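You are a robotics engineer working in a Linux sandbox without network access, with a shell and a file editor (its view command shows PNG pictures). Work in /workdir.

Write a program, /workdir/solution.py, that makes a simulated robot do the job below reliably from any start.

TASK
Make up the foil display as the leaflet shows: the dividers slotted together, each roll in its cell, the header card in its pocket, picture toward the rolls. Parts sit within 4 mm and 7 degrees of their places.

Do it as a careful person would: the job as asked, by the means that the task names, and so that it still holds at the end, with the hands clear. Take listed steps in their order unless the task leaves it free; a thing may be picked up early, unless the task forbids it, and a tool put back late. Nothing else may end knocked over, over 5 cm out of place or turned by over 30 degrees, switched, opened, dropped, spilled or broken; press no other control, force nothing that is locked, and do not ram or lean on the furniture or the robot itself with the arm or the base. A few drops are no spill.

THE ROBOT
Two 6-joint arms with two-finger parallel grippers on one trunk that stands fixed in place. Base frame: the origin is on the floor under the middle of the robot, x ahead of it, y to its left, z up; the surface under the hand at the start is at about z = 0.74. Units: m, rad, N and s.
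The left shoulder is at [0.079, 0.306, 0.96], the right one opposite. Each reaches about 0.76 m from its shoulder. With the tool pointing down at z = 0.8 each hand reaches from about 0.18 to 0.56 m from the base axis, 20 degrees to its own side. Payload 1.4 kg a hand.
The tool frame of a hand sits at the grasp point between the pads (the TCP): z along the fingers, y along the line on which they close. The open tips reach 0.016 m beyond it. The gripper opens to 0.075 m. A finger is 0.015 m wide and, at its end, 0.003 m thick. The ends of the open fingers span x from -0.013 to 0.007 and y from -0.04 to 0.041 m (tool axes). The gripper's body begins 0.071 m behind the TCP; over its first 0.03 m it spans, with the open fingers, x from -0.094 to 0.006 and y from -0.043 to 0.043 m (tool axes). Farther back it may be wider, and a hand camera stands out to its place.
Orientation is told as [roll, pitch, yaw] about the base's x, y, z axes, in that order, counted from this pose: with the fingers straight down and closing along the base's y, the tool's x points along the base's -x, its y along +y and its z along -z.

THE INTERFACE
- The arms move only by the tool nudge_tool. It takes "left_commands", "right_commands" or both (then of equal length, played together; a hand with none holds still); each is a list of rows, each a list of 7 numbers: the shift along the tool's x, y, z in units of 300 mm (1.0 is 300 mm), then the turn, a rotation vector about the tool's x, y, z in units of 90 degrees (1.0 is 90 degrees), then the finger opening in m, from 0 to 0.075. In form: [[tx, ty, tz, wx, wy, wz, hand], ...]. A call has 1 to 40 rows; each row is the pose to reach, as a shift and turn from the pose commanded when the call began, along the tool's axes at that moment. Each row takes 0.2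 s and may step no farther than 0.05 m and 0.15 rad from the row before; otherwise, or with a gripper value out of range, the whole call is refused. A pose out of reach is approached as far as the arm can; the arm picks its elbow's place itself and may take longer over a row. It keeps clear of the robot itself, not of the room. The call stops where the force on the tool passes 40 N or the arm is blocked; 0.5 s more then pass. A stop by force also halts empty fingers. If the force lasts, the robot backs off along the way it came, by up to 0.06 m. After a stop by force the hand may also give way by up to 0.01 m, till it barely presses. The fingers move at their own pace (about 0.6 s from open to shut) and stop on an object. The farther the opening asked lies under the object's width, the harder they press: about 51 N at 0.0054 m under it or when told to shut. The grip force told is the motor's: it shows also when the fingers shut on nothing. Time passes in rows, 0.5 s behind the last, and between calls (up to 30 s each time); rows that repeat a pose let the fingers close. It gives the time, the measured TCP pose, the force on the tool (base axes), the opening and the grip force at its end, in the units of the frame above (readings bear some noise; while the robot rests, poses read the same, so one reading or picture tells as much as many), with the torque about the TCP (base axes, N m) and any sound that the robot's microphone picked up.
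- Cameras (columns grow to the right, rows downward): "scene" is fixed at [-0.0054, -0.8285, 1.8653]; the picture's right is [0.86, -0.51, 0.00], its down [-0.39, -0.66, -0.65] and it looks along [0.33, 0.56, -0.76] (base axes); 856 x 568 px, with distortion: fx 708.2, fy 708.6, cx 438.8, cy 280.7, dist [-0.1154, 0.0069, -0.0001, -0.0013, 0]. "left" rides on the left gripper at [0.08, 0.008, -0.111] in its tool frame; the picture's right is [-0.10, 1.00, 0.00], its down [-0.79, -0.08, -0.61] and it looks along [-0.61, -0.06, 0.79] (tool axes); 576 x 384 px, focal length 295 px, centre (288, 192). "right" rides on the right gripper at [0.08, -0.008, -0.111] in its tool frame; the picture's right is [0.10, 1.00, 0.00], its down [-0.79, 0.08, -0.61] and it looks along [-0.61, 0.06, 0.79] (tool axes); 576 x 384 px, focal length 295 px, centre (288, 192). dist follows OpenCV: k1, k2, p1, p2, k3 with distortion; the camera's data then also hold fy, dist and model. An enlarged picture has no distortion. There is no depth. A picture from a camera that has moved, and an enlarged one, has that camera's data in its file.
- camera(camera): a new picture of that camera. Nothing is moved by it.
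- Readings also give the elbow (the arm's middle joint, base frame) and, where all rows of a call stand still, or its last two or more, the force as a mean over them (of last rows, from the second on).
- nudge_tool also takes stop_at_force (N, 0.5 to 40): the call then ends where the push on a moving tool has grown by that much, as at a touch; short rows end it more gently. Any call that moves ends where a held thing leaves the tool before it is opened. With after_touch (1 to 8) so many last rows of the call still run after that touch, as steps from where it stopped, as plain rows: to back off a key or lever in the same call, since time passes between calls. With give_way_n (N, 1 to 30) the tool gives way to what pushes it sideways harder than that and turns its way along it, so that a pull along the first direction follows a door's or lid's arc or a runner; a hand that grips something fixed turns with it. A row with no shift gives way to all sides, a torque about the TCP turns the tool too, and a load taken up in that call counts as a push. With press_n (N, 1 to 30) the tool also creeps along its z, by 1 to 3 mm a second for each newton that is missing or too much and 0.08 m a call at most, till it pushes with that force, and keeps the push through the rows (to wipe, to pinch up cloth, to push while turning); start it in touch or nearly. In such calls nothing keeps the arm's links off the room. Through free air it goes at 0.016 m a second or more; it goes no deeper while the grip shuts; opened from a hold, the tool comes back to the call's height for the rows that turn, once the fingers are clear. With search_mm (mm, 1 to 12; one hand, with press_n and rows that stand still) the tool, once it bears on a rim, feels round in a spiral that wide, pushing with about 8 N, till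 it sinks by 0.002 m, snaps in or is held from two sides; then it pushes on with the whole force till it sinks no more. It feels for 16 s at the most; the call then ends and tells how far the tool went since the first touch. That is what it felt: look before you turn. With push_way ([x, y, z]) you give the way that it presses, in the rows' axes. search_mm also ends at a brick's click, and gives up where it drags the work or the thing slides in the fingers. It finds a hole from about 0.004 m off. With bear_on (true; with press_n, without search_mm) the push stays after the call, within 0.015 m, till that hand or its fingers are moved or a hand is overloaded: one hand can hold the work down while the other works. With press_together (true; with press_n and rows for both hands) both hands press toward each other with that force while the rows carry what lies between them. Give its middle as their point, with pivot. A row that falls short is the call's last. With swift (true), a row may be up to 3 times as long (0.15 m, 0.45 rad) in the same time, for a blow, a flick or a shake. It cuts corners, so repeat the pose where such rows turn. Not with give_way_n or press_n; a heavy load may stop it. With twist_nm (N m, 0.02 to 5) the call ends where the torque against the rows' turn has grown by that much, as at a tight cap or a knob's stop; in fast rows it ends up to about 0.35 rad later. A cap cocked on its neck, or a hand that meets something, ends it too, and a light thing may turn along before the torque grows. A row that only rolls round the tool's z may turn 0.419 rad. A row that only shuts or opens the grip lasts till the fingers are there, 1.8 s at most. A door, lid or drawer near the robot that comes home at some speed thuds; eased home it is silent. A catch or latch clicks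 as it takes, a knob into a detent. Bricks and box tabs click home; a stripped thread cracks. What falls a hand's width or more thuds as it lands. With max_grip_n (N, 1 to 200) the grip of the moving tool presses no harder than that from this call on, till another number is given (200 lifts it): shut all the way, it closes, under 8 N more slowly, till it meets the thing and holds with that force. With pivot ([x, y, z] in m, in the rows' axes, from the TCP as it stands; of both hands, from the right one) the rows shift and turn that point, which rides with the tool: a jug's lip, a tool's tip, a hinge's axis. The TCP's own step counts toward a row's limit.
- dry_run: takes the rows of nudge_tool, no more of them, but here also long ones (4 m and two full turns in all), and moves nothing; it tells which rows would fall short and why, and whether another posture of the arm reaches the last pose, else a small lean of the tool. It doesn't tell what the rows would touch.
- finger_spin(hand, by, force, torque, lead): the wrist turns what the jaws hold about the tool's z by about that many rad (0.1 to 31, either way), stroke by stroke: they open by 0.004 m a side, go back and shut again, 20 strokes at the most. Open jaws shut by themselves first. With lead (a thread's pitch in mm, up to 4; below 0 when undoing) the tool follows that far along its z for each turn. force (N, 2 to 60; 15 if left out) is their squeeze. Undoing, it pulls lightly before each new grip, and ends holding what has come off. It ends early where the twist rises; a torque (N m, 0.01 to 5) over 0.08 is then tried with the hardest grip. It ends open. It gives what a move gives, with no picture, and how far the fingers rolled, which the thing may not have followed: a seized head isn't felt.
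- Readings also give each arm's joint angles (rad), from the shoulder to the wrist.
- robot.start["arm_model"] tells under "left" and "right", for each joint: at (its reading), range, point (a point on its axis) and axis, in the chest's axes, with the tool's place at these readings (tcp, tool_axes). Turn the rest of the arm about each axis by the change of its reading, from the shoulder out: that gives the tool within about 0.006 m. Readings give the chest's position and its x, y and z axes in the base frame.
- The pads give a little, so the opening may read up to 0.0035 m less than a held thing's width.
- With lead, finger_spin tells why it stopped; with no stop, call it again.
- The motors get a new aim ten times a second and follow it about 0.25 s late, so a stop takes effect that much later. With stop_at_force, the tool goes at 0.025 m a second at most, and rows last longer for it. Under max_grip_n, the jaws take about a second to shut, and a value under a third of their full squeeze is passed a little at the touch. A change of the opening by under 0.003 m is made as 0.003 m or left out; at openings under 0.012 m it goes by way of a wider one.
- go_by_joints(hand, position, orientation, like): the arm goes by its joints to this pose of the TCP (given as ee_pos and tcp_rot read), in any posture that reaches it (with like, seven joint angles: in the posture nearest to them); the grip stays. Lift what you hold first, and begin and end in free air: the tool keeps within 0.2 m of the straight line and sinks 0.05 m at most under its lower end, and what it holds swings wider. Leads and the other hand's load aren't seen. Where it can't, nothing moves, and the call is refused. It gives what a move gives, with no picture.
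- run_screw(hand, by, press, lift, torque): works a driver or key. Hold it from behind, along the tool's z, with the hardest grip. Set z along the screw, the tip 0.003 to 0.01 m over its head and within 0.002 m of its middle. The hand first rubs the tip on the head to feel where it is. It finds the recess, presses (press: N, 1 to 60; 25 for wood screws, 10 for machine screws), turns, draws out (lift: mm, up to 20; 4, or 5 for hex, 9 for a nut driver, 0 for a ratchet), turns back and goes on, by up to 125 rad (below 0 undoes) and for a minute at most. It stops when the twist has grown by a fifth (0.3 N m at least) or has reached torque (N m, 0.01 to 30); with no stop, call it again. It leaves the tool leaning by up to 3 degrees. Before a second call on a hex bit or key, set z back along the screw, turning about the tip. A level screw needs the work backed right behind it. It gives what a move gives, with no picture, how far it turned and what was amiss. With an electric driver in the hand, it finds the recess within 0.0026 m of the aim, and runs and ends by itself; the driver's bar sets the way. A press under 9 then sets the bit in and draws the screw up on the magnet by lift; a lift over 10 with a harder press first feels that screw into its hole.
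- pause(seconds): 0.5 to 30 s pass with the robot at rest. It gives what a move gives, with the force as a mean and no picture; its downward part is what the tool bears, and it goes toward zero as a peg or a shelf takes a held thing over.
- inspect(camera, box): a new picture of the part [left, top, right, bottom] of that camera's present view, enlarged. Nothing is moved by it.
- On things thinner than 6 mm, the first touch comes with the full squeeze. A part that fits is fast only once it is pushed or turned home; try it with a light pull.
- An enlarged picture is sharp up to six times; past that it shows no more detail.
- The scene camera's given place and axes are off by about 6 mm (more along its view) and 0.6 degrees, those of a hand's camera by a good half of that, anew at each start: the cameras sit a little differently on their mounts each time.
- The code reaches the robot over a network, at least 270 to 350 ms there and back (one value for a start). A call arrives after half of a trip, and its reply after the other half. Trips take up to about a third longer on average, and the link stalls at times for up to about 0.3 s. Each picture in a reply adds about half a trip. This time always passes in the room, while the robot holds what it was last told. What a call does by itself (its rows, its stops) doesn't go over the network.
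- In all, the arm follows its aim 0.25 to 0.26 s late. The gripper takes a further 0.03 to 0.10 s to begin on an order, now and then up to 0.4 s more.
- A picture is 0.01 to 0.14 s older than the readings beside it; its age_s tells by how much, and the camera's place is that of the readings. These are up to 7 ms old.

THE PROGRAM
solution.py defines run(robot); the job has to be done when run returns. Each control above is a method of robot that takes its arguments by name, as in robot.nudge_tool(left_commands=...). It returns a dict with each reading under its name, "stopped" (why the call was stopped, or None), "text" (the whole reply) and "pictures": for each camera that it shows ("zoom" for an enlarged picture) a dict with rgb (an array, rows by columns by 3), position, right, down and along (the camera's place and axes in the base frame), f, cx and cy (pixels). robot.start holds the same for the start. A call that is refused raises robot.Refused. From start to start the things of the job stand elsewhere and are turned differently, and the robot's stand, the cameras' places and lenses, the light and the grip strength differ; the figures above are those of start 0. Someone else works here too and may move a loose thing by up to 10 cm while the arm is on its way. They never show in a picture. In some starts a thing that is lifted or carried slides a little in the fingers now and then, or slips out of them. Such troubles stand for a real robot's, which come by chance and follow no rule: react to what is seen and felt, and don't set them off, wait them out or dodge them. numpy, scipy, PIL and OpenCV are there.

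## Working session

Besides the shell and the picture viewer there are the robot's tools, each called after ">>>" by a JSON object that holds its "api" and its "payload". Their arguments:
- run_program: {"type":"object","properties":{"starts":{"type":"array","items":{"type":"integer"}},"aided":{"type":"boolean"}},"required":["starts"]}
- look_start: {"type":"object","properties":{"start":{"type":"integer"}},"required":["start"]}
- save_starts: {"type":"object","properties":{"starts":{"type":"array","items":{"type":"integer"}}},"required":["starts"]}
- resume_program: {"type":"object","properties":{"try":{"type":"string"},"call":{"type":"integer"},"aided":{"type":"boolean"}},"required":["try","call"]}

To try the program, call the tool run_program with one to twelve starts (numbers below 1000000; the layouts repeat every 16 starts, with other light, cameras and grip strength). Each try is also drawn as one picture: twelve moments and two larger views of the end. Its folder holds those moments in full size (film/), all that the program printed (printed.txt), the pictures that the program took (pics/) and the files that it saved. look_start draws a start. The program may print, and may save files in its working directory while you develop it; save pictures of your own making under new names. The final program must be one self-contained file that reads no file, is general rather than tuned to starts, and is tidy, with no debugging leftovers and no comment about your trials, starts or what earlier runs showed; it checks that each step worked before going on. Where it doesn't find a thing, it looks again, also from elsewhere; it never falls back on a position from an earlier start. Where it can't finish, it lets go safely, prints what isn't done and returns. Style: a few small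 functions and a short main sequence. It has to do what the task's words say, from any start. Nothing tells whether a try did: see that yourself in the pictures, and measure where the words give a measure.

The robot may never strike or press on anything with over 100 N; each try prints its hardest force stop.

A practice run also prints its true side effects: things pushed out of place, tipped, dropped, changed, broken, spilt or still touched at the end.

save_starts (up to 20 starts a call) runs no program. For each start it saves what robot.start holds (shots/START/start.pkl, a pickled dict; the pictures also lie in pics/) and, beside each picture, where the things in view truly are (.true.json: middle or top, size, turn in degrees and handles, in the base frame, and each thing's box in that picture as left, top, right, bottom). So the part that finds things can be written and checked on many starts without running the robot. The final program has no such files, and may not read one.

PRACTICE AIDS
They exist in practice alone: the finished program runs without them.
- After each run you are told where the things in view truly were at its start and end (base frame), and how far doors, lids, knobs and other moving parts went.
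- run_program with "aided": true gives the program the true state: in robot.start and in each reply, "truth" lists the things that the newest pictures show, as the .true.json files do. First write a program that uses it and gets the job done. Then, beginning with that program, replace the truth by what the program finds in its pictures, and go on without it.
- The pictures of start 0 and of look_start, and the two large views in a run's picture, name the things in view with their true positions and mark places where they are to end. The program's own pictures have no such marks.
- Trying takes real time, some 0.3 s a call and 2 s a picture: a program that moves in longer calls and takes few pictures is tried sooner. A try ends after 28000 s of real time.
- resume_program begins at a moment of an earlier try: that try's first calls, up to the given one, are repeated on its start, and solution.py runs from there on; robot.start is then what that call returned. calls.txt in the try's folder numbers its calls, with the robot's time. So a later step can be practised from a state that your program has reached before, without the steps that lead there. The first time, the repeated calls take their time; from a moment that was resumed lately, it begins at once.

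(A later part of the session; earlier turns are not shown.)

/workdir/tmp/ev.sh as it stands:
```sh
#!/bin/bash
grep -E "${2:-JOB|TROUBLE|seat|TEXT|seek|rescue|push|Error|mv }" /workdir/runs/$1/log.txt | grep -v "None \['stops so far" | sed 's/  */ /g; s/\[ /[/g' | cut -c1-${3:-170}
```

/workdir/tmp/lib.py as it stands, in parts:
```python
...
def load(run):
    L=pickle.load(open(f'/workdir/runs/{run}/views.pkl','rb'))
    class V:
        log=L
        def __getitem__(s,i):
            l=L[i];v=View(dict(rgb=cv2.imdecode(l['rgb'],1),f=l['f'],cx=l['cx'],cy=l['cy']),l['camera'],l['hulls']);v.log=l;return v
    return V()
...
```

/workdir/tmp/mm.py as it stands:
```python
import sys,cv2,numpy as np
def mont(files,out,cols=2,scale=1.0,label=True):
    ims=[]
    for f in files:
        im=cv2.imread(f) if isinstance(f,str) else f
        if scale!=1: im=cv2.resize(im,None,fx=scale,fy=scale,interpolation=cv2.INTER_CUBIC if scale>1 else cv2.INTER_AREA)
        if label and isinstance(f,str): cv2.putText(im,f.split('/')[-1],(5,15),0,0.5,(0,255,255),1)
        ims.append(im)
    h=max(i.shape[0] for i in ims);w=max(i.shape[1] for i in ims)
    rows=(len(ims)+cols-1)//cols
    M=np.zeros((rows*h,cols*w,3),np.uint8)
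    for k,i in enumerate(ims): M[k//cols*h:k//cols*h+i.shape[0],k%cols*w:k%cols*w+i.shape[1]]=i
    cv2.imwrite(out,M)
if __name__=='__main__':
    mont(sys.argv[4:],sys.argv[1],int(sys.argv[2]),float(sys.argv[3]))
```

```bash
cd /workdir; for s in 54 62 70; do echo == $s; tmp/ev.sh 047_start$s 'JOB header|TROUBLE|STUCK|Error|TEXT|HIND|post' 250 | sed -n '/JOB header/,$p' | head -8; done; for s in 59 48 73 66 54 62 70 78; do echo -n "$s: "; grep -c HIND runs/047_start$s/log.txt; done
```

```text
== 54
[677] JOB header card
[686] post [366.1 -146.2 1002.3] dist 428 turn 0 gap 67
[686] post [206.3 16.4 1002.3] dist 428 turn 0 gap 49
[689] HIND left 3 [544.8 291.3 878. ] [467.9 33.7 925.4] left hand would fall short: row 11, 12 (row 11: the arm would meet the other arm; short by 0.015 m and 0.0 rad; no clear posture reaches the last pose
[690] HIND left 4 [544.8 291.3 878. ] [467.9 33.7 925.4] left hand would fall short: row 12, 13 (row 12: the arm would meet the other arm; short by 0.016 m and 0.0 rad; no clear posture reaches the last pose
[691] HIND left 4 [544.8 291.3 878. ] [467.9 33.7 925.4] left hand would fall short: row 3, 4, 15, 16 (row 3: joint 4 at its end (1 is at the shoulder); short by 0.009 m and 0.0 rad; no clear posture reaches
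[692] HIND left 3 [544.8 291.3 878. ] [467.9 33.7 925.4] left hand would fall short: row 3, 13, 14 (row 3: joint 4 at its end (1 is at the shoulder); short by 0.004 m and 0.0 rad; no clear posture reaches th
[697] HIND right 3 [206.3 -43.6 1027.3] [206.3 16.4 1002.3] right hand would fall short: row 3 (row 3: the arm would meet the other arm; short by 0.013 m and 0.0 rad; no clear posture reaches the last pose from
== 62
[750] JOB header card
[758] post [350.1 -93.4 1028.6] dist 468 turn 0 gap 52
[758] post [155.5 106.8 995.1] dist 468 turn 0 gap 79
[765] HIND right 3 [155.5 106.8 995.1] [350.1 -93.4 1028.6] right hand would fall short: row 2, 3, 4, 5, 6, 7, 8, 9, 10, 11 (row 2: the arm would meet the other arm; short by 0.012 m and 0.052 rad; another post
[766] HIND right 4 [155.5 106.8 995.1] [350.1 -93.4 1028.6] right hand would fall short: row 1, 2, 3, 4, 5, 6, 7, 8, 9, 10, 11, 12, 13 (row 1: the arm would meet the other arm; short by 0.008 m and 0.035 rad; a
[767] HIND right 4 [155.5 106.8 995.1] [350.1 -93.4 1028.6] right hand would fall short: row 1, 2, 3, 4, 5, 6, 7, 8, 9, 10, 11, 12, 13, 14 (row 1: the arm would meet the other arm; short by 0.01 m and 0.0 rad; 
[768] HIND right 3 [155.5 106.8 995.1] [350.1 -93.4 1028.6] right hand would fall short: row 1, 2, 3, 4, 5, 6, 7, 8, 9, 10, 11, 12, 13, 14 (row 1: the arm would meet the other arm; short by 0.009 m and 0.0 rad;
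[768] TROUBLE the right hand has no free way
== 70
[538] JOB header card
[547] post [371.2 -141.5 999.1] dist 428 turn -0 gap 60
[547] post [216. 13.6 999.1] dist 428 turn 0 gap 45
[550] HIND left 3 [543.9 291.7 875.9] [468.8 31.6 926.2] left hand would fall short: row 12, 13 (row 12: the arm would meet the other arm; short by 0.015 m and 0.0 rad; no clear posture reaches the last pose
[551] HIND left 4 [543.9 291.7 875.9] [468.8 31.6 926.2] left hand would fall short: row 12, 13 (row 12: the arm would meet the other arm; short by 0.019 m and 0.0 rad; no clear posture reaches the last pose
[552] HIND left 4 [543.9 291.7 875.9] [468.8 31.6 926.2] left hand would fall short: row 3, 4, 5, 15, 16 (row 3: joint 4 at its end (1 is at the shoulder); short by 0.01 m and 0.0 rad; no clear posture reach
[553] HIND left 3 [543.9 291.7 875.9] [468.8 31.6 926.2] left hand would fall short: row 13, 14 (row 13: the arm would meet the other arm; short by 0.018 m and 0.0 rad; no clear posture reaches the last pose
[558] HIND right 3 [216. -46.4 1024.1] [216. 13.6 999.1] right hand would fall short: row 3 (row 3: the arm would meet the other arm; short by 0.012 m and 0.0 rad; no clear posture reaches the last pose from
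59: 0
48: 0
73: 0
66: 0
54: 52
62: 49
70: 48
78: 52
```

```bash
cd /workdir && for s in 78 73 62; do echo == $s; tmp/ev.sh 047_start$s 'JOB|TROUBLE|STUCK|Error|TEXT|HIND|post|lead|grasped' 170 | sed -n '/JOB divider 1/,/TROUBLE/p' | sed 's/lead divider 1/L/' | head -24; done; tmp/ev.sh 047_start78 'TEXT|HIND|TROUBLE' 250 | head -8
```

```text
== 78
[80] JOB divider 1
[87] grasped divider 1 w 2.1 [-0.1 -0.2 -0.3 -0.1 -0.2 -0. ]
[102] grasped box w 3.6 [2.3 -3. 3.6 0.4 0.3 0.3]
[117] grasped divider 1 w 2.1 [-1.7 0.3 0.6 0. -0.2 -0.4]
[118] post [185.3 54.3 1045.2] dist 468 turn 5 gap 39
[125] L 54 [-0.2 -0.7 0.6 -0.6 -0.3 -0.5] grip [0.6 -0.6 -0.3 -0.6 -0.4 -0.3] F 0.6
[128] L 39 [0.8 -0.1 -0.4 -0.3 -0.4 -0.7] grip [0.4 -0.6 -0.3 -0.8 -0.3 -0.3] F 0.4
[131] L 39 [1.8 -0.2 0.6 0.2 0.1 -0.7] grip [-0.1 -0.7 -0.7 -0.8 0.3 -0.4] F 1.4
[134] L 39 [1.2 -0.4 -0.1 -0.2 -0.2 0.2] grip [0.3 -0.6 -0.4 -0.8 -0.2 -0.3] F 1.2
[137] L 39 [1.1 -0.6 1.1 -0. -0.2 0. ] grip [0.3 -0.6 -0.4 -0.8 -0.2 -0.3] F 0.8
[140] L 40 [0.1 -0.2 -0.4 -0.2 -0. 0.2] grip [0.2 -0.6 -0.4 -0.9 -0.1 -0.2] F 1.0
[141] TEXT None ['left hand out of reach, approached as far as the arm can: row 16 (row 16: the arm would meet the other arm; short by 0.004 m and 0.017 rad)']
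[144] L 22 [1.2 0.7 2.5 0.3 -1.8 -0. ] grip [0.4 -0.5 -0.1 -0.7 -0.3 -0.2] F -0.3
[147] L 22 [1.2 0.7 2.5 0.3 -1.8 -0. ] grip [0.4 -0.5 -0.1 -0.7 -0.3 -0.2] F 0.3
[147] STUCK [1.3 0.7 4.4 -0.5]
[151] L 54 [0. -3.8 3.4 -0.5 -0.6 0.1] grip [0.6 -0.7 -0.3 -0.7 -0.3 -0.4] F 0.6
[154] L 54 [1.9 1. -0.1 -0. -0.3 -0. ] grip [0.7 -0.6 -0.6 -0.8 -0.3 -0.2] F 1.9
[157] L 39 [0.3 -0.3 0.9 -0.2 0.2 -0. ] grip [0.2 -0.6 -0.4 -0.9 -0.1 -0.2] F 0.5
[160] L 22 [1.3 0.4 0.3 0.4 -1.3 -0.3] grip [0.3 -0.5 -0.2 -0.9 -0.2 -0.2] F 0.9
[161] TEXT None ['left hand out of reach, approached as far as the arm can: row 3 (row 3: the arm would meet the other arm; short by 0.004 m and 0.017 rad)']
[164] L 10 [0.8 0.3 12. 0.4 -2.7 -0.3] grip [0.2 -0.5 -0.1 -0.9 -0.2 -0.1] F 0.3
[164] STUCK [0.9 0.6 14.9 -9. ]
[168] L 54 [-1.1 -4.1 2.1 -0.4 0.4 0.2] grip [0.5 -0.6 -0.3 -0.9 -0.3 -0.3] F 1.3
[171] L 54 [0.4 1.2 0.5 -0. -0.3 0.5] grip [0.5 -0.5 -0.4 -0.9 -0.3 -0.1] F 0.9
== 73
[80] JOB divider 1
[87] grasped divider 1 w 2.0 [-0.2 -0.5 0.5 0.1 -0. 0.2]
[102] grasped box w 3.8 [0.1 -0. 0. 0.1 0. 0.2]
[117] grasped divider 1 w 1.9 [2. 0.5 0.9 -0.2 -0.1 0.1]
[118] post [195.9 19.5 1002.1] dist 428 turn 0 gap 43
[125] L 54 [5.7 2.4 1.5 -0.9 0. 0.4] grip [6.6 -0.2 1.8 -0.6 -0.3 0. ] F 1.6
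[128] L 54 [0.3 -0.2 -0.4 -0.3 0.3 -0.4] grip [6.8 -0.4 2.1 -0.9 -0.4 -0. ] F 5.4
[131] L 39 [-5. 3.8 7.3 2. 3. -0.5] grip [6.7 -0.5 2.1 -0.8 -0.3 -0. ] F 18.5
[134] L 39 [-5.9 7.9 7.3 2.3 2.4 0.4] grip [6.6 -0.4 2. -0.8 -0.3 -0.1] F 29.9
[137] L 39 [-8. 9.2 6.4 2.3 2.5 0.4] grip [6.6 -0.5 2. -1. -0.4 -0.2] F 38.0
[140] L 39 [-10.8 9.3 4.7 2.7 3.5 0.1] grip [6.7 -0.5 1.9 -0.9 -0.3 -0. ] F 35.2
[143] L 39 [-11.6 8.5 4.8 2.7 3.5 -0.2] grip [6.8 -0.4 1.8 -0.8 -0.4 0. ] F 32.3
[146] L 39 [-13.1 8.6 3.6 2.9 4. -0.3] grip [6.9 -0.3 1.8 -0.8 -0.4 0. ] F 30.4
[149] L 39 [-12.8 7.4 4. 1.9 3.8 0.1] grip [6.8 -0.3 1.8 -0.8 -0.3 0. ] F 29.1
[150] TEXT stopped in row 14 (left hand): the force on the tool passed its limit at 40 N (the readings are from after the stop); the commanded pose is now the measured on
[153] L 22 [-15.6 12.5 17.7 4.6 3.9 0.1] grip [6.9 -0.2 1.9 -0.7 -0.3 0.1] F 5.9
[153] STUCK [15.7 12.7 21.9 -13.5]
[157] L 54 [-3.8 -0.8 2.2 -0.8 0.3 0.1] grip [6.7 -0.4 1.9 -1.2 -0.3 0.1] F 1.0
[160] L 54 [-0.8 0.7 0. -0.4 -0.1 0.5] grip [6.8 -0.4 1.9 -1.2 -0.3 0.1] F 1.2
[163] L 39 [-5.4 3.4 4.4 1.4 2.4 0.2] grip [6.8 -0.5 2. -1.1 -0.3 0. ] F 12.2
[166] L 39 [-7.2 4.2 2.5 1.8 2.8 0.2] grip [6.7 -0.3 1.9 -1. -0.2 0.2] F 21.7
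[169] L 39 [-7.6 3.9 2.8 1.2 2.4 0.4] grip [6.7 -0.3 1.9 -0.9 -0.3 0.1] F 27.2
[172] L 39 [-7.8 4. 3.4 1. 2.2 0.4] grip [6.8 -0.4 2. -1. -0.3 0. ] F 27.7
[175] L 39 [-9. 4.1 2.5 1.5 2.6 0.1] grip [6.8 -0.5 2. -0.9 -0.3 0.1] F 26.3
== 62
[80] JOB divider 1
[87] grasped divider 1 w 2.0 [0.2 -1.1 0.6 -0. -0.1 -0.1]
[102] grasped box w 3.6 [-0.6 0.3 1.1 0.2 -0.1 0.5]
[117] grasped divider 1 w 2.0 [-1.9 -1.1 0. 0.2 -0.6 -0.4]
[118] post [171.2 60.9 1028.6] dist 468 turn 5 gap 48
[125] L 54 [3.1 -1. -0.6 -0.4 -0.2 -0.4] grip [1.6 -0.5 -2.5 -0.5 -0.2 -0.2] F 1.3
[128] L 39 [1.6 -1.1 1. -0.2 -0.2 -0.2] grip [1.7 -0.5 -2.5 -0.5 -0.1 -0.1] F 0.9
[131] L 40 [-0. 0.5 -0.4 -0.3 -0.1 0. ] grip [1.7 -0.5 -2.6 -0.6 -0.1 -0.1] F 1.1
[134] L 22 [1.2 0.2 -0. 0.6 -0.6 -0.2] grip [1.8 -0.4 -2.5 -0.4 -0.1 -0. ] F 1.0
[135] TEXT None ['left hand out of reach, approached as far as the arm can: row 2 (row 2: the arm would meet the other arm; short by 0.004 m and 0.017 rad)']
[138] L 10 [0.8 0.1 11.5 0.5 -2.1 -0.2] grip [1.7 -0.4 -2.5 -0.5 -0. -0. ] F -0.1
[138] STUCK [0.8 0.3 13.8 -9.3]
[142] L 54 [-1. -2.3 5.4 -0.4 -0.3 0.4] grip [1.5 -0.5 -2.6 -0.7 -0.1 -0.1] F 0.9
[145] L 54 [-0.1 1.1 0. -0.4 -0.6 0.1] grip [1.7 -0.6 -2.6 -0.9 -0.3 -0.3] F 1.4
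[148] L 39 [1.3 -0.7 -0.1 -0.4 -0.5 -0.3] grip [1.8 -0.7 -2.4 -1.1 -0.2 -0.4] F 0.9
[151] L 39 [-0.4 -0.3 0.2 0.2 0. -0.2] grip [1.7 -0.6 -2.4 -1.1 -0.1 -0.4] F 0.3
[154] L 22 [0.9 -0. -0.3 0.4 -0.2 -0.6] grip [1.7 -0.4 -2.5 -0.9 -0. -0.2] F 0.4
[155] TEXT None ['left hand out of reach, approached as far as the arm can: row 2 (row 2: the arm would meet the other arm; short by 0.004 m and 0.0 rad)']
[158] L 10 [0.5 0.1 11.3 0.6 -1.6 -0.3] grip [1.7 -0.3 -2.6 -0.7 0.1 0.1] F -0.2
[158] STUCK [0.6 0.4 13. -9.5]
[162] L 54 [-1.2 -3.1 4.1 -0.6 -0. -0. ] grip [1.6 -0.5 -2.6 -0.9 -0.1 -0.1] F 2.3
[165] L 39 [-0.5 0.1 -1.6 -0.3 -0.2 -0.2] grip [1.8 -0.5 -2.5 -1.2 -0.1 -0.2] F -0.1
[168] L 22 [1.4 -0.2 1.1 0.3 -0.7 -0.3] grip [1.7 -0.4 -2.5 -1. 0. -0.1] F 0.1
[169] TEXT None ['left hand out of reach, approached as far as the arm can: row 7 (row 7: the arm would meet the other arm; short by 0.004 m and 0.017 rad)']
[141] TEXT None ['left hand out of reach, approached as far as the arm can: row 16 (row 16: the arm would meet the other arm; short by 0.004 m and 0.017 rad)']
[161] TEXT None ['left hand out of reach, approached as far as the arm can: row 3 (row 3: the arm would meet the other arm; short by 0.004 m and 0.017 rad)']
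[178] TEXT None ['left hand out of reach, approached as far as the arm can: row 3 (row 3: the arm would meet the other arm; short by 0.004 m and 0.017 rad)']
[182] TROUBLE the divider 1 does not go in
[186] TEXT None ['right hand out of reach, approached as far as the arm can: row 4 (row 4: joint 4 at its end (1 is at the shoulder); short by 0.009 m and 0.0 rad)']
[195] HIND left 3 [270. 320. 990.] [410.9 120.7 846.1] left hand would fall short: row 18, 19, 20 (row 18: the arm would meet the other arm; short by 0.012 m and 0.0 rad; no clear posture reaches the last 
[196] HIND left 4 [270. 320. 990.] [410.9 120.7 846.1] left hand would fall short: row 19, 20, 21 (row 19: the arm would meet the other arm; short by 0.012 m and 0.0 rad; no clear posture reaches the last 
[197] HIND left 4 [270. 320. 990.] [410.9 120.7 846.1] left hand would fall short: row 21, 22, 23 (row 21: the arm would meet the other arm; short by 0.018 m and 0.0 rad; no clear posture reaches the last 
```

```bash
cd /workdir/tmp && python3 - <<'E'
from lib import *
V=load('047_start73')
print([(i,l['call']) for i,l in enumerate(V.log) if 110<l['call']<140])
for i in (26,30):
  print([(t['name'][:9],np.round(np.array(t['centre'])*1e3),t['yaw'],t['tilt']) for t in V.log[i]['truth'] if 'roll' not in t['name']])
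E
ls ../runs/047_start73/film; ../tmp/ev.sh 047_start73 'TEXT|TROUBLE|post|mv ' 220 | head -20
```

```text
[(28, 114), (29, 124), (30, 125), (31, 127), (32, 128), (33, 130), (34, 131), (35, 133), (36, 134), (37, 136), (38, 137), (39, 139)]
[('display b', array([447., -25., 762.]), -125.0, 0), ('slotted d', array([302., 313., 766.]), -115.0, 5), ('slotted d', array([340., 290., 766.]), -115.0, 0), ('slotted d', array([381., 271., 766.]), -115.0, 180), ('slotted d', array([422., 252., 766.]), -115.0, 180), ('header ca', array([458., 235., 821.]), -115.0, 4), ('slotted r', array([381., 271., 749.]), -115.0, 0)]
[('display b', array([389.,  45., 762.]), -95.0, 0), ('slotted d', array([408.,  38., 820.]), 86.0, 4), ('slotted d', array([340., 290., 766.]), -115.0, 0), ('slotted d', array([381., 271., 766.]), -115.0, 180), ('slotted d', array([422., 252., 766.]), -115.0, 180), ('header ca', array([458., 235., 821.]), -115.0, 4), ('slotted r', array([381., 271., 749.]), -115.0, 0)]
00_0s.png
01_53s.png
02_95s.png
03_160s.png
04_260s.png
05_410s.png
06_577s.png
07_796s.png
08_988s.png
09_1218s.png
10_1426s.png
11_1678s.png
[89] mv l 2 to [277.5 318.9 777.7] miss [11.6 -5.4 0.9] dj [0.3 -0. -0.2 -1.9 -1.1 1.9] span 196 F [1.3 -0.6 -0.2] w 2.0 j [-0.6 8. 148.2 15.1 108.5 63.4]
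[118] post [195.9 19.5 1002.1] dist 428 turn 0 gap 43
[129] mv l 12 to [405.1 53.5 811.4] miss [4.4 8.3 7.5] dj [0.5 -0.9 -0.9 2.1 4. 0. ] span 378 F [-3.7 -7.2 18.5] w 1.9 j [32.4 34.6 98.5 32.9 67.9 -58.7]
[132] mv l 16 to [401.7 49.4 804.5] miss [7.5 13.3 9.5] dj [0.7 -1.5 -0.8 2.4 7.3 0.3] span 377 F [-4.2 -9.6 29.9] w 1.9 j [31.7 35.7 98.9 31.6 64.3 -58.2]
[135] mv l 18 to [394. 44.6 798. ] miss [15.8 19.7 11.8] dj [0.6 -1.9 -1.3 2.6 10.5 0.2] span 376 F [-6.1 -9. 38. ] w 1.9 j [31.5 36.8 99.3 31.2 61. -58.3]
[138] mv l 19 to [390.5 45. 797. ] miss [19.2 22.4 11.4] dj [0.4 -2. -1. 2. 10.9 -0.6] span 375 F [-3. -7.3 35.2] w 1.9 j [31.9 36.7 99.5 31.6 61.5 -58. ]
[141] mv l 20 to [389.8 45.8 798.8] miss [19.1 22.1 10.3] dj [0.4 -1.8 -0.8 1.8 10.5 -1.2] span 376 F [-0.7 -6.5 32.3] w 1.9 j [31.9 36.5 99.3 32.3 61.8 -57.7]
[144] mv l 20 to [389.6 45.4 799.9] miss [20. 23.9 9.3] dj [0.4 -2. -0.3 1.2 10.9 -1.8] span 377 F [0.3 -4.5 30.4] w 1.9 j [32. 36.5 98.9 32.7 61.9 -57.3]
[147] mv l 21 to [390.3 45.1 802.3] miss [18.7 22.5 9.4] dj [0.2 -1.6 -0.9 2. 10.3 -1.7] span 378 F [-0.6 -4.7 29.1] w 1.9 j [32. 36.3 98.6 33.1 62. -57. ]
[150] TEXT stopped in row 14 (left hand): the force on the tool passed its limit at 40 N (the readings are from after the stop); the commanded pose is now the measured one ['stopped in row 14 (left hand): the force on th
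[151] mv l 18 to [390.3 44.3 785.9] miss [27.2 27.8 27.4] dj [-0.1 -4.6 0. 1.8 12. -2.6] span 378 F [-2.1 -4.9 5.9] w 1.9 j [33.1 38.6 98.6 31.3 64.3 -56.5]
[164] mv l 17 to [400.5 49.1 807.2] miss [8.1 13.4 7. ] dj [0.3 -1.2 -0.5 1.7 6.2 -0.3] span 376 F [-2.7 -6.7 21.7] w 1.9 j [32.3 35. 99.2 31.7 65.5 -57.9]
[167] mv l 19 to [396.5 43.3 805.5] miss [11.4 18.5 7.8] dj [0.4 -1.4 -0.9 2.5 8.8 -0.2] span 377 F [-3.6 -6. 27.2] w 1.9 j [31.9 35.7 99. 31.7 62.1 -58. ]
[170] mv l 19 to [395.1 41. 805.3] miss [11.2 22.1 7.2] dj [0.2 -1.5 -0.6 2.7 9.4 -0.2] span 377 F [-2.1 -4.6 27.7] w 1.9 j [31.9 35.8 99. 31.5 61.3 -58. ]
[173] mv l 19 to [394.2 41. 805. ] miss [13.1 22.9 7.4] dj [0.1 -1.5 -0.7 2.6 9.4 -0.7] span 376 F [-3. -4.1 26.3] w 1.9 j [32.1 35.7 99.3 31.3 61.6 -57.9]
[176] mv l 20 to [394.6 41.2 806. ] miss [13.7 23.2 6.2] dj [0.1 -1.4 -0.5 2.2 9.4 -0.9] span 377 F [-0.6 -4. 25.8] w 1.9 j [32.2 35.7 98.9 31.7 61.9 -57.6]
[179] mv l 20 to [395.1 41.1 807.7] miss [12.3 20.1 6.2] dj [0.1 -1.3 -0.6 2.1 8.2 -1. ] span 378 F [-1. -3.3 22.6] w 1.9 j [32.2 35.7 98.5 32.3 62.1 -57.4]
[185] TEXT None ['left hand out of reach, approached as far as the arm can: row 8 (row 8: the arm would meet the other arm; short by 0.003 m and 0.052 rad)']
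[186] mv l 9 to [395.4 41.5 783.9] miss [1.1 -0.2 4.3] dj [-1.4 -0.2 -0.4 0.8 -3.9 -1.5] span 377 F [0.1 0.2 -0.7] w 2.0
[202] TEXT None ['left hand out of reach, approached as far as the arm can: row 7 (row 7: the arm would meet the other arm; short by 0.003 m and 0.017 rad)']
```

```bash
cd /workdir; wc -l src/*.py; cat src/d_arm.py
```

```text
   77 src/a_geometry.py
  293 src/b_vision.py
  118 src/c_search.py
  245 src/d_arm.py
  151 src/e_bench.py
  297 src/f_plan.py
  293 src/g_work.py
   49 src/h_job.py
   41 src/z_main.py
 1564 total

# ---------------------------------------------------------------- arms

UPPER_ARM, FOREARM, ELBOW_BEND = 264.0, np.hypot(245, 60), bearing([245, 60])
JOINT_RANGE = np.degrees([[-2.583, -1.536, 0.241, -1.536, 0.035, -2.059],
                          [3.019, 2.059, 3.054, 1.536, 3.107, 2.059]])
BACKLASH = 0.15
TRAVEL = TABLE + 200
FINGERTIPS = np.array([[4.5, -39, 15.5], [4.5, 39, 15.5]])


def elbow_at(side, joints):
    swing, shoulder, elbow = joints[:3]
    return pose(60, 300 * side, 960, yaw=-side * swing) @ pose(20, pitch=shoulder) @ pose(z=UPPER_ARM, pitch=elbow - 90)


def tool_at(side, joints):
    pitch, lean, roll = joints[3:]
    return (elbow_at(side, joints) @ pose(245, 0, 60, pitch=pitch - 90) @ pose(0, 0, -74, roll=side * (lean - 90))
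            @ pose(yaw=side * roll) @ hand_pose(-44, 0, -166.3))


def joints_for(side, tool):
    """The joint angles for a tool pose, and the span from shoulder to wrist that it takes."""
    wrist = apply(tool, [-44, 0, -166.3]) - [60, 300 * side, 960]
    turned = pose(yaw=-bearing(wrist)) @ tool
    lean, pitch = np.degrees(np.arcsin(turned[1, 2])), bearing([-turned[2, 2], turned[0, 2]])
    roll = bearing((inv(pose(pitch=-pitch, roll=lean)) @ turned @ DOWN)[:, 0])
    out = norm(wrist[:2]) - 20 - 74 * np.sin(np.radians(pitch))
    up = wrist[2] + 74 * np.cos(np.radians(pitch))
    span = np.hypot(out, up)
    bend = np.arccos(min(1, (span ** 2 - UPPER_ARM ** 2 - FOREARM ** 2) / (2 * UPPER_ARM * FOREARM)))
    shoulder = bearing([up, out]) - bearing([UPPER_ARM + FOREARM * np.cos(bend), FOREARM * np.sin(bend)])
    elbow = np.degrees(bend) + ELBOW_BEND
    joints = [-side * bearing(wrist), shoulder, elbow, 180 - pitch - shoulder - elbow, 90 + side * lean, side * roll]
    return np.array(joints), span


def body_room(side, tool):
    """How far the camera, the wrist and the fingers keep from the robot's own platform, pole and shoulder."""
    points = apply(tool, [[80, 0, -111], [-44, 0, -166], [0, -35, 0], [0, 35, 0]])
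    platform = norm(np.maximum(points[:, ::2] - [160, 830], 0), axis=1) - 50
    pole = norm(points[:, :2] - [-75, 0], axis=1) - [125, 170, 150, 150]
    shoulder = norm(points[:, :2] - [60, 300 * side], axis=1) - [95, 95, 125, 125]
    return np.min([platform, pole, shoulder])


def hand_hulls(opening):
    """Convex pieces of the hand in the tool frame: fingers, body, wrist and camera."""
    hulls = [corners(-96, 8, -45, 45, -103, -69), corners(-78, -10, -34, 34, -200, -100),
             corners(-150, -10, -36, 36, -200, -132), corners(66, 94, -22, 22, -127, -97)]
    for side in (-1, 1):
        slices = [corners(back, 9, side * (opening / 2 - 1.5), side * (opening / 2 + thick), z, z)
                  for back, thick, z in ((-10, 4.5, 17), (-42, 15, -20), (-96, 34, -52), (-96, 34, -71))]
        hulls += [np.vstack(pair) for pair in zip(slices, slices[1:])]
    return hulls


def hand_points(opening):
    return np.vstack([np.linspace(a, b, 7) for hull in hand_hulls(opening) for a, b in itertools.combinations(hull, 2)])


def camera_pose(picture):
    axes = np.c_[picture["right"], picture["down"], picture["along"]]
    return rigid(Rotation.from_matrix(axes).as_matrix(), 1000 * np.array(picture["position"]))


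class Arm:
    """One arm. Its pose is the true one as far as the errors of its joint readings are known."""

    def __init__(self, robot, name):
        self.robot, self.name, self.side = robot, name, 1 if name == "left" else -1
        self.partner, self.slack, self.joints, self.opening = None, 0.0, None, 75.0
        self.set_offsets(np.zeros(6))
        self.read(robot.start)
        self.command = self.reading
        picture = robot.start["pictures"][name]
        self.mount = inv(self.reading) @ camera_pose(picture)
        self.focal, self.centre = picture["f"], np.array([picture["cx"], picture["cy"]])

    def set_offsets(self, offsets):
        """Takes the joints' errors as known; they turn the tool, but hardly shift it, in front of the shoulder."""
        front = joints_for(self.side, hand_pose(340, 300 * self.side, 970))[0]
        shift = (tool_at(self.side, front) - tool_at(self.side, front + offsets))[:3, 3]
        self.offsets, self.stand = offsets, pose(*shift + [-4.5, 3 * self.side, 0])

    def read(self, reply):
        turn = Rotation.from_euler("xyz", reply[self.name + "_tcp_rot"]).as_matrix()
        self.reading = rigid(turn, 1000 * np.array(reply[self.name + "_ee_pos"])) @ DOWN
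        self.width, self.posture = 1000 * reply[self.name + "_opening"], reply[self.name + "_joint angles"]
        joints = joints_for(self.side, self.reading)[0]
        if self.joints is not None:
            self.slack = np.clip(self.slack + self.joints[0] - joints[0], -BACKLASH, BACKLASH)
        self.joints = joints

    @property
    def angles(self):
        return self.joints + self.slack * np.eye(6)[0]

    def pose_at(self, angles):
        return self.stand @ tool_at(self.side, angles + self.offsets)

    def angles_for(self, goal):
        joints, span = joints_for(self.side, inv(self.stand) @ goal)
        return joints - self.offsets, span

    @property
    def pose(self):
        return self.pose_at(self.angles)

    @property
    def aim(self):
        """Where the tool was last told to be."""
        return self.pose_at(joints_for(self.side, self.command)[0])

    def reaches(self, goal, span=503):
        """Whether the goal takes less than that span; a shorter one also asks for more to spare elsewhere."""
        (angles, needed), spare = self.angles_for(goal), (515 - span) / 4
        in_range = all(angles > JOINT_RANGE[0] + spare) and all(angles < JOINT_RANGE[1] - spare)
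        return needed < span and in_range and body_room(self.side, goal) > 2 * spare

    def azimuth(self, point):
        return bearing(np.subtract(point[:2], [60, 300 * self.side]))

    def command_for(self, goal):
        return tool_at(self.side, self.angles_for(goal)[0])

    def rows(self, goals):
        steps = [step_between(self.command, self.command_for(goal)) / np.repeat([300, 90], 3) for goal in goals]
        return {self.name + "_commands": [step.tolist() + [self.opening / 1000] for step in steps]}

    def path(self, stops, pace):
        """Tool poses, one a row, along straight lines through the stops at pace mm a row."""
        goals = [self.aim]
        for stop in stops:
            start, step = goals[-1], step_between(goals[-1], stop)
            count = int(max(norm(step[:3]) / pace, norm(step[3:]) / min(pace / 2, 6)) + 0.999)
            goals += [between(start, stop, (row + 1) / count) for row in range(count)]
        return goals[1:] or goals

    def hindrance(self, stops):
        """The robot's report on a way through the stops that would fall short, else nothing."""
        goals = self.path(stops, 30)
        text = self.robot.dry_run(**self.rows(goals[::-1 - len(goals) // 41][::-1]))["text"]
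        return text if "fall short" in text else ""

    def settle(self):
        """Makes the place where the tool has come to rest its commanded pose."""
        self.command = self.reading
        angles = Rotation.from_matrix((self.reading @ DOWN)[:3, :3]).as_euler("xyz")
        with contextlib.suppress(self.robot.Refused):
            self.read(self.robot.go_by_joints(hand=self.name, position=(self.reading[:3, 3] / 1000).tolist(),
                                              orientation=angles.tolist(), like=list(self.posture)))

    def follow(self, goals, **options):
        """Runs through tool poses, one a row; gives the robot's report if it did not get through."""
        for first in range(0, len(goals), 40):
            reply = self.robot.nudge_tool(**self.rows(goals[first:first + 40]), **options)
            self.read(reply)
            if reply["stopped"] or "out of reach" in reply["text"]:
                self.settle()
                if "left the tool" in reply["text"]:
                    raise Trouble(f"something slipped from the {self.name} hand")
                return reply["text"]
            self.command = self.command_for(goals[:first + 40][-1])
        return ""

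    def move(self, *stops, pace=30, **options):
        """Goes through the stops and comes to rest."""
        goals = self.path(stops, pace)
        return self.follow(goals + goals[-1:] * (4 if pace > 10 else 1), **options)

    def lifted(self, tool, height):
        """The tool pose raised to that height, or as near to it as the arm reaches."""
        poses = (pose(z=lift) @ tool for lift in np.arange(height - tool[2, 3], 0, -5))
        return next((raised for raised in poses if self.reaches(raised, 508)), tool)

    def way_to(self, goal, height, inland):
        """Stops that rise to height, cross and come down on the goal. An empty hand that is in the way draws back."""
        up, over = self.lifted(self.aim, height), self.lifted(goal, height)
        halfway = self.pose_at((self.angles + self.angles_for(over)[0]) / 2)
        starts = [[up], [up, halfway], [up, pose(70) @ up], [pose(70, 0, 40) @ self.aim]]
        if up[0, 3] < inland:
            starts.insert(0, [up, pose(inland - up[0, 3]) @ up])
        for _ in range(5):
            reports = []
            for start in starts:
                reports.append(self.hindrance(start + [over, goal]))
                if not reports[-1]:
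                    return start + [over, goal]
            if not (self.partner.opening and any("other arm" in report for report in reports)):
                break
            self.partner.move(pose(0, -60 * self.side, 25) @ self.partner.aim)
        for start, report in zip(starts, reports):
            if "would meet" not in report:
                return start + [over, goal]
        raise Trouble(f"the {self.name} hand has no free way")

    def travel(self, goal, height=TRAVEL, inland=0):
        """Goes to the goal at that height, after first moving out to x = inland."""
        report = self.move(*self.way_to(goal, height, inland))
        if report and ("stopped in" in report or norm(step_between(self.pose, goal)) > 16):
            raise Trouble(f"the {self.name} hand is held up")

    def park(self):
        home = hand_pose(270, 320 * self.side, TRAVEL + 50, tilt=15)
        if norm(step_between(self.pose, home)) > 20:
            self.travel(home)

    def shift(self, *stops, pace=4, **options):
        """Goes slowly through the stops, allowing for how far the tool now trails its aim."""
        lag = step_between(self.pose, self.aim)
        lag = from_step(lag * 18 / max(18, norm(lag[:3])))
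        self.move(*[stop @ lag for stop in stops], pace=pace, **options)

    def grip(self, opening, **options):
        self.opening = float(opening)
        self.follow([self.aim] * 2, **options)

    def holds(self, thing):
        least, most = (30, 67) if thing.is_round else (0.6, 6)
        return self.opening == 0 and least < self.width < most

    def hulls(self, tool=None, opening=None):
        tool = self.pose if tool is None else tool
        return [apply(tool, hull) for hull in hand_hulls(self.width if opening is None else opening)]

    def outline(self, tool):
        """Points on the open hand and round the forearm, with the tool at that pose."""
        sleeve = [(x, 40 * np.cos(angle), 60 + 40 * np.sin(angle)) for x in range(60, 290, 20) for angle in range(6)]
        elbow = elbow_at(self.side, self.angles_for(tool)[0])
        return np.vstack([apply(tool, hand_points(75)[::3]), apply(elbow, sleeve)])

    def vantage(self, target, distance, yaw, tilt, lowest=TRAVEL):
        """A tool pose whose camera sees the target clear of the fingers, from that far or as reach allows."""
        inward = self.azimuth(target) - yaw
        turns = [share * inward for share in (0, 0.12, 0.25, 0.5, 1)] + [inward + side for side in (-30, 30, -50, 50)]
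        for turn, more in itertools.product(turns, sorted(range(-12, 44, 4), key=abs)):
            tool = hand_pose(0, 0, 0, yaw + turn, tilt + more)
            lens, sight = tool[:3, :3] @ self.mount[:3, 3], tool[:3, :3] @ [-0.33, 0, 0.94]
            tool[:3, 3] = target - lens - sight * max(distance, (target[2] - lens[2] - lowest) / sight[2])
            if self.reaches(tool):
                return tool
        raise Trouble(f"the {self.name} camera cannot get to see the place")
```

```bash
cd /workdir; cat src/g_work.py
```

```text
# ---------------------------------------------------------------- handling

def carrying_height(thing):
    return TABLE + 150 if thing.is_round else TRAVEL


def clear_of_card(bench, thing, grip):
    """The grip, leaned away from the tall card where that stands next to the thing."""
    if thing is not bench.dividers[3] or thing.holder is not bench.rest:
        return grip
    return pose(0, 0, 30, roll=14 * np.sign(thing.place[0, 1])) @ pose(0, 0, -30) @ grip


def reach_round(arm, goal):
    """Lowers the open fingers to the goal, and once more if they stray without landing; tells if they are there."""
    arm.shift(goal)
    for _ in range(2):
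        gap = (arm.pose - goal)[:3, 3]
        if norm(gap) > 4.5 and gap[2] < 10:
            arm.shift(pose(z=13) @ goal, goal, pace=3)
    return norm((arm.pose - goal)[:3, 3]) < 6.5


def grasp(bench, arm, thing, grip, opening):
    """Looks at a thing from just above, comes down on it and shuts the fingers."""
    base, approach = thing.holder or thing, clear_of_card(bench, thing, grip)
    arm.opening = opening
    arm.travel(above(thing, thing.pose, approach, 39), carrying_height(thing))
    arm.move(pose(z=-12) @ arm.aim, pace=4)
    base.put(sight(bench, bench.look(arm), base, base.pose, (7, 7, 4, 1.5, 1.5, 2)))
    arm.shift(above(thing, thing.pose, approach, 9), pace=3)
    if not reach_round(arm, thing.pose @ approach):
        raise Trouble(f"the fingers do not get round the {thing.name}")
    if approach is not grip:
        arm.shift(thing.pose @ between(approach, grip, 0.85))
    arm.grip(0, max_grip_n=30)
    say('grasped', thing.name, 'w %.1f' % arm.width, step_between(thing.pose @ grip, arm.pose))
    if not arm.holds(thing):
        raise Trouble(f"the fingers missed the {thing.name}")


def let_go(arm, opening, rise=35):
    arm.grip(opening)
    arm.move(pose(z=rise) @ arm.aim, pace=8)


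def drag(bench, arm, thing, grip, way):
    """Slides the box or the rest along a way of poses, holding it by thing."""
    base, opening = thing.holder or thing, 46 if thing.is_round else 22
    arm.partner.park()
    grasp(bench, arm, thing, grip, opening)
    stops = [pose(z=1) @ where @ inv(levelled(base.pose)) @ arm.pose for where in way[2:-1:2] + way[-1:]]
    arm.shift(*stops, pace=10)
    arm.shift(stops[-1], pace=10)
    arm.move(between(arm.pose, arm.aim, 0.6))
    let_go(arm, opening)
    base.put(way[-1])
    find(bench, arm, base)


def turn_to_reach(arm, divider, grip):
    if not can_take(arm, divider, divider.pose, grip):
        divider.place = divider.place @ pose(yaw=180)


def arrange(bench, jobs):
    """Brings the rest and the box within reach for the jobs that are left."""
    left, card, coming = bench.left, jobs[-1], [job for job in jobs if not job.is_done]
    waiting = [job for job in jobs if job.part.holder is bench.rest and left.opening]
    for span in range(497, 506, 2) if len(waiting) == 5 else [506] * 5:
        rest = levelled(bench.rest.pose)
        if card in waiting and not can_take(left, card.part, rest @ card.part.place, card.grip, span):
            goal = plan_rest(bench, card)
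            if norm((goal - bench.rest.pose)[:2, 3]) > 5:
                turn_to_reach(left, waiting[0].part, waiting[0].grip)
                drag(bench, left, waiting[0].part, waiting[0].grip, [goal @ pose(-SLOT_PLAY)])
        elif not all(job.can_seat(levelled(bench.box.pose), span) for job in coming):
            drag(bench, *plan_drag(bench, coming))
        else:
            return
    raise Trouble("the box and the rest cannot be brought within reach")


def push_back(bench, base):
    """Pushes the box or the rest till it stands near where it stood before it was drawn up."""
    for _ in range(6):
        hunt(bench, bench.left, base)
        base.put(levelled(base.pose))
        gap = step_between(base.pose, bench.homes[base])
        say('push', base.name, gap)
        if norm(gap[:2]) < 35 and abs(gap[5]) < 22:
            return
        bench.left.park()
        arm, opening, (over, start, touch, end), goal = plan_push(bench, base, gap)
        arm.opening = opening
        arm.travel(over)
        arm.shift(pose(z=20) @ start, pace=8)
        arm.shift(start)
        arm.shift(touch, end, pace=5, stop_at_force=20)
        arm.move(over @ inv(touch) @ arm.pose, pace=8)
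        base.put(goal)
        bench.right.park()
    raise Trouble(f"the {base.name} is not back in its place")


class Watcher:
    """The idle arm, posted to see a seat from the side of the hand that works there.

    The hand that holds the tall card cannot see the box, so the card is watched from two posts.
    Each post is kept with the box's pose as it is seen from there.
    """

    def __init__(self, bench, job):
        self.bench, self.job, self.arm = bench, job, job.arm.partner
        box = levelled(bench.box.pose)
        yaw = bearing((box @ job.seat)[:, 0]) - 90 * self.arm.side
        yaw += np.clip(self.arm.azimuth(box[:, 3]) - yaw, -15, 15)
        stands = (([45, 0, 30], 65), ([10, -15, 30], 0)) if job.part is bench.card else (([0, 0, 30], 0),)
        self.posts = [[self.plan_post(box, apply(box, target), yaw + turn), box] for target, turn in stands]
        self.arm.opening = 75
        self.arm.travel(self.posts[-1][0])

    def plan_post(self, box, target, yaw):
        """The first post that keeps well clear of the working arm, or else the clearest."""
        job, options = self.job, []
        worker = np.vstack([job.arm.outline(box @ job.seat @ pose(z=z) @ job.grip) for z in (0, job.entry[2, 3] + 15)])
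        for distance, outward in ((430, 0), (470, 0), (430, 15), (470, 15), (430, 30), (470, 30)):
            with contextlib.suppress(Trouble):
                post = self.arm.vantage(target, distance, yaw - outward * self.arm.side, 28)
                options.append((min(cdist(self.arm.outline(post), worker).min(), 35), post))
        if not options:
            raise Trouble(f"the {self.arm.name} camera cannot get to see the box")
        return max(options, key=lambda option: option[0])[1]

    def views(self):
        """Two views, brought into one frame by the box that both show."""
        bench, box, job, views = self.bench, self.bench.box, self.job, []
        field = np.vstack([corners(-75, 75, -70, 70, 0, 110), apply(job.seat @ job.start, job.part.corners)])
        if len(self.posts) == 1:
            views.append(bench.look(job.arm, apply(box.pose, field)))
            box.put(sight(bench, views[0], box, box.pose, (5, 5, 4, 1.5, 1.5, 1.5)))
        self.posts.reverse()
        for post in self.posts:
            if norm(step_between(self.arm.aim, post[0])) > 10:
                self.arm.travel(post[0])
            views.append(bench.look(self.arm, apply(post[1], field)))
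            post[1] = sight(bench, views[-1], box, post[1], (6, 6, 5, 1.5, 1.5, 1.5))
            views[-1].camera = box.pose @ inv(post[1]) @ views[-1].camera
        return views

    def measure(self):
        """Finds how the part sits in the hand."""
        arm, part = self.job.arm, self.job.part
        if not arm.holds(part):
            raise Trouble(f"the {part.name} is not in the hand")
        views, held, others = self.views(), [(part, part.place)], self.bench.scene(part)
        where, share = fit(views, held, arm.pose, (3, 1.5, 3, 1.5, 2, 1.5), others, enough=0.92, tries=5)
        if share < 0.65:
            wider, better = fit(views, held, arm.pose, (7, 2, 7, 2, 12, 2), others, tries=20)
            if better > share + 0.05:
                where, share = wider, better
        if part is self.bench.card:
            edge_on = min(views, key=lambda view: abs(apply(inv(part.pose), view.camera[:3, 3])[1]))
            where = fit([edge_on], held, where, (0.01, 1.5, 0.01, 3, 0.01, 3), others, enough=0.93, tries=4)[0]
        if share > 0.35:
            part.put(where @ part.place, arm)


def check_seat(bench, job, views):
    """Marks the job as done if the views show its part at home."""
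    part, seat = job.part, bench.box.pose @ job.seat
    where, share = fit(views, [(part, np.eye(4))], seat, (1.5, 1.5, 6, 2, 3, 1), bench.scene(part), enough=0.7)
    say('seat', part.name, '%.2f' % share, step_between(seat, where))
    if share > 0.5:
        part.put(where, bench.box)
        job.is_done = max(miss(part, seat)[:3]) < 3.2
    if job.is_done:
        part.place = job.seat


def miss(part, goal):
    """How far a part's foot is from where goal has it: lengthwise, sideways, above and below."""
    feet = np.outer([-62, 62], [not part.is_round, 0, 0])
    offsets = apply(inv(goal) @ part.pose, feet) - feet
    return np.r_[np.abs(offsets[:, :2]).max(0), offsets[:, 2].max(), -offsets[:, 2].min()]


def lead(bench, job, watcher, *way, pace):
    """Moves the held part through poses counted from its seat, looks, and gives its miss from the last."""
    job.arm.shift(*[bench.box.pose @ job.seat @ step @ inv(job.part.place) for step in way], pace=pace)
    watcher.measure()
    say('lead', job.part.name, '%.0f' % way[-1][2, 3], step_between(bench.box.pose @ job.seat @ way[-1], job.part.pose), 'grip', step_between(inv(job.grip), job.part.place), 'F', _STATE['reply'][job.arm.name + '_ft_force'][2])
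    return miss(job.part, bench.box.pose @ job.seat @ way[-1])


def steer(bench, job, watcher, goal, play):
    """Brings the held part to the goal, always from above, so that the joints trail alike.

    Tells whether it got there without landing on something.
    """
    aim = goal
    for _ in range(7):
        lead(bench, job, watcher, pose(z=13) @ aim, aim, pace=1.5)
        seat = bench.box.pose @ job.seat
        gaps = miss(job.part, seat @ goal)
        if gaps[2] > 12 or norm(gaps[:2]) < play and max(gaps[2:]) < 1.6 * play:
            break
        aim = between(inv(seat) @ job.part.pose, goal, 0.75 if max(gaps) < 2 else 1)
    return gaps[2] <= 12


def descend(bench, job, watcher):
    """Leads the held part down stage by stage; tells whether it got through all of them."""
    for stage in job.stages:
        gaps = lead(bench, job, watcher, *stage, pace=1.5)
        if 0 < gaps[2] - job.leeway[2] < 2:
            gaps = lead(bench, job, watcher, stage[-1], pace=1.5)
        if any(gaps[:3] > job.leeway):
            say('STUCK', gaps)
            return False
    return True


def insert(bench, job, watcher):
    for _ in range(3):
        steer(bench, job, watcher, job.entry, 3.5)
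        if steer(bench, job, watcher, job.start, job.play) and descend(bench, job, watcher):
            return
        clear = bench.box.pose @ job.seat @ pose(z=15) @ job.entry @ inv(job.part.place)
        job.arm.move(pose(z=clear[2, 3] - job.arm.pose[2, 3]) @ job.arm.pose, clear, pace=6)
    raise Trouble(f"the {job.part.name} does not go in")


def stand_up(bench, roll):
    """Takes a fallen roll and stands it on the table, or lays it where that can be done next."""
    arm, opening, grip, upright = plan_rescue(bench, roll)
    goal = plan_set_down(bench, arm, roll, grip, upright)
    say('rescue', arm.name, opening, upright, (roll.pose @ grip)[:3, 3], 'to', goal[:3, 3])
    arm.partner.park()
    grasp(bench, arm, roll, grip, opening)
    roll.put(None)
    arm.move(pose(z=40) @ arm.aim, pace=6)
    arm.travel(pose(z=40) @ goal, TABLE + 160)
    arm.shift(pose(z=15) @ goal)
    arm.shift(goal, pace=3)
    let_go(arm, opening, 70)
    roll.put(goal @ inv(grip))
    arm.park()


def stands(roll):
    return abs(roll.pose[2, 2]) > 0.97 and apply(roll.pose, roll.middle)[2] < TABLE + 40


def pick_up(bench, job):
    arm, part = job.arm, job.part
    if part.place is None:
        raise Trouble(f"the {part.name} is not to be seen")
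    if part.is_round:
        for _ in range(2):
            if not stands(part):
                stand_up(bench, part)
        plan_roll(bench, job)
    elif part.holder is bench.rest and part is not bench.card:
        turn_to_reach(arm, part, job.grip)
    grasp(bench, arm, part, job.grip, 22 if part in bench.dividers else ROLL_OPENING)
    rise = 45 if part.holder is bench.box else 25
    part.holder, part.place = arm, inv(job.grip)
    arm.move(pose(z=rise) @ arm.aim, pace=6)


def put_in(bench, job):
    """Carries the part to the box, a roll well away from the table's edge, and seats it."""
    arm, part = job.arm, job.part
    watcher = Watcher(bench, job)
    goal = bench.box.pose @ job.seat @ pose(z=15) @ job.entry @ job.grip
    arm.travel(goal, carrying_height(part), inland=440 if part.is_round else 0)
    insert(bench, job, watcher)
    let_go(arm, 43 if part.is_round else 14, 65 if part is bench.card else 35)
    part.put(None)
    check_seat(bench, job, watcher.views())


def set_down(bench, job):
    """Leaves a part that did not go in on a free spot of the table."""
    arm, part = job.arm, job.part
    goal = plan_set_down(bench, arm, part, inv(part.place), standing_tilt(inv(part.place)) if part.is_round else 20)
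    arm.travel(pose(z=40) @ goal)
    arm.shift(goal, pace=3)
    let_go(arm, 75, 70)
    part.put(None)
```

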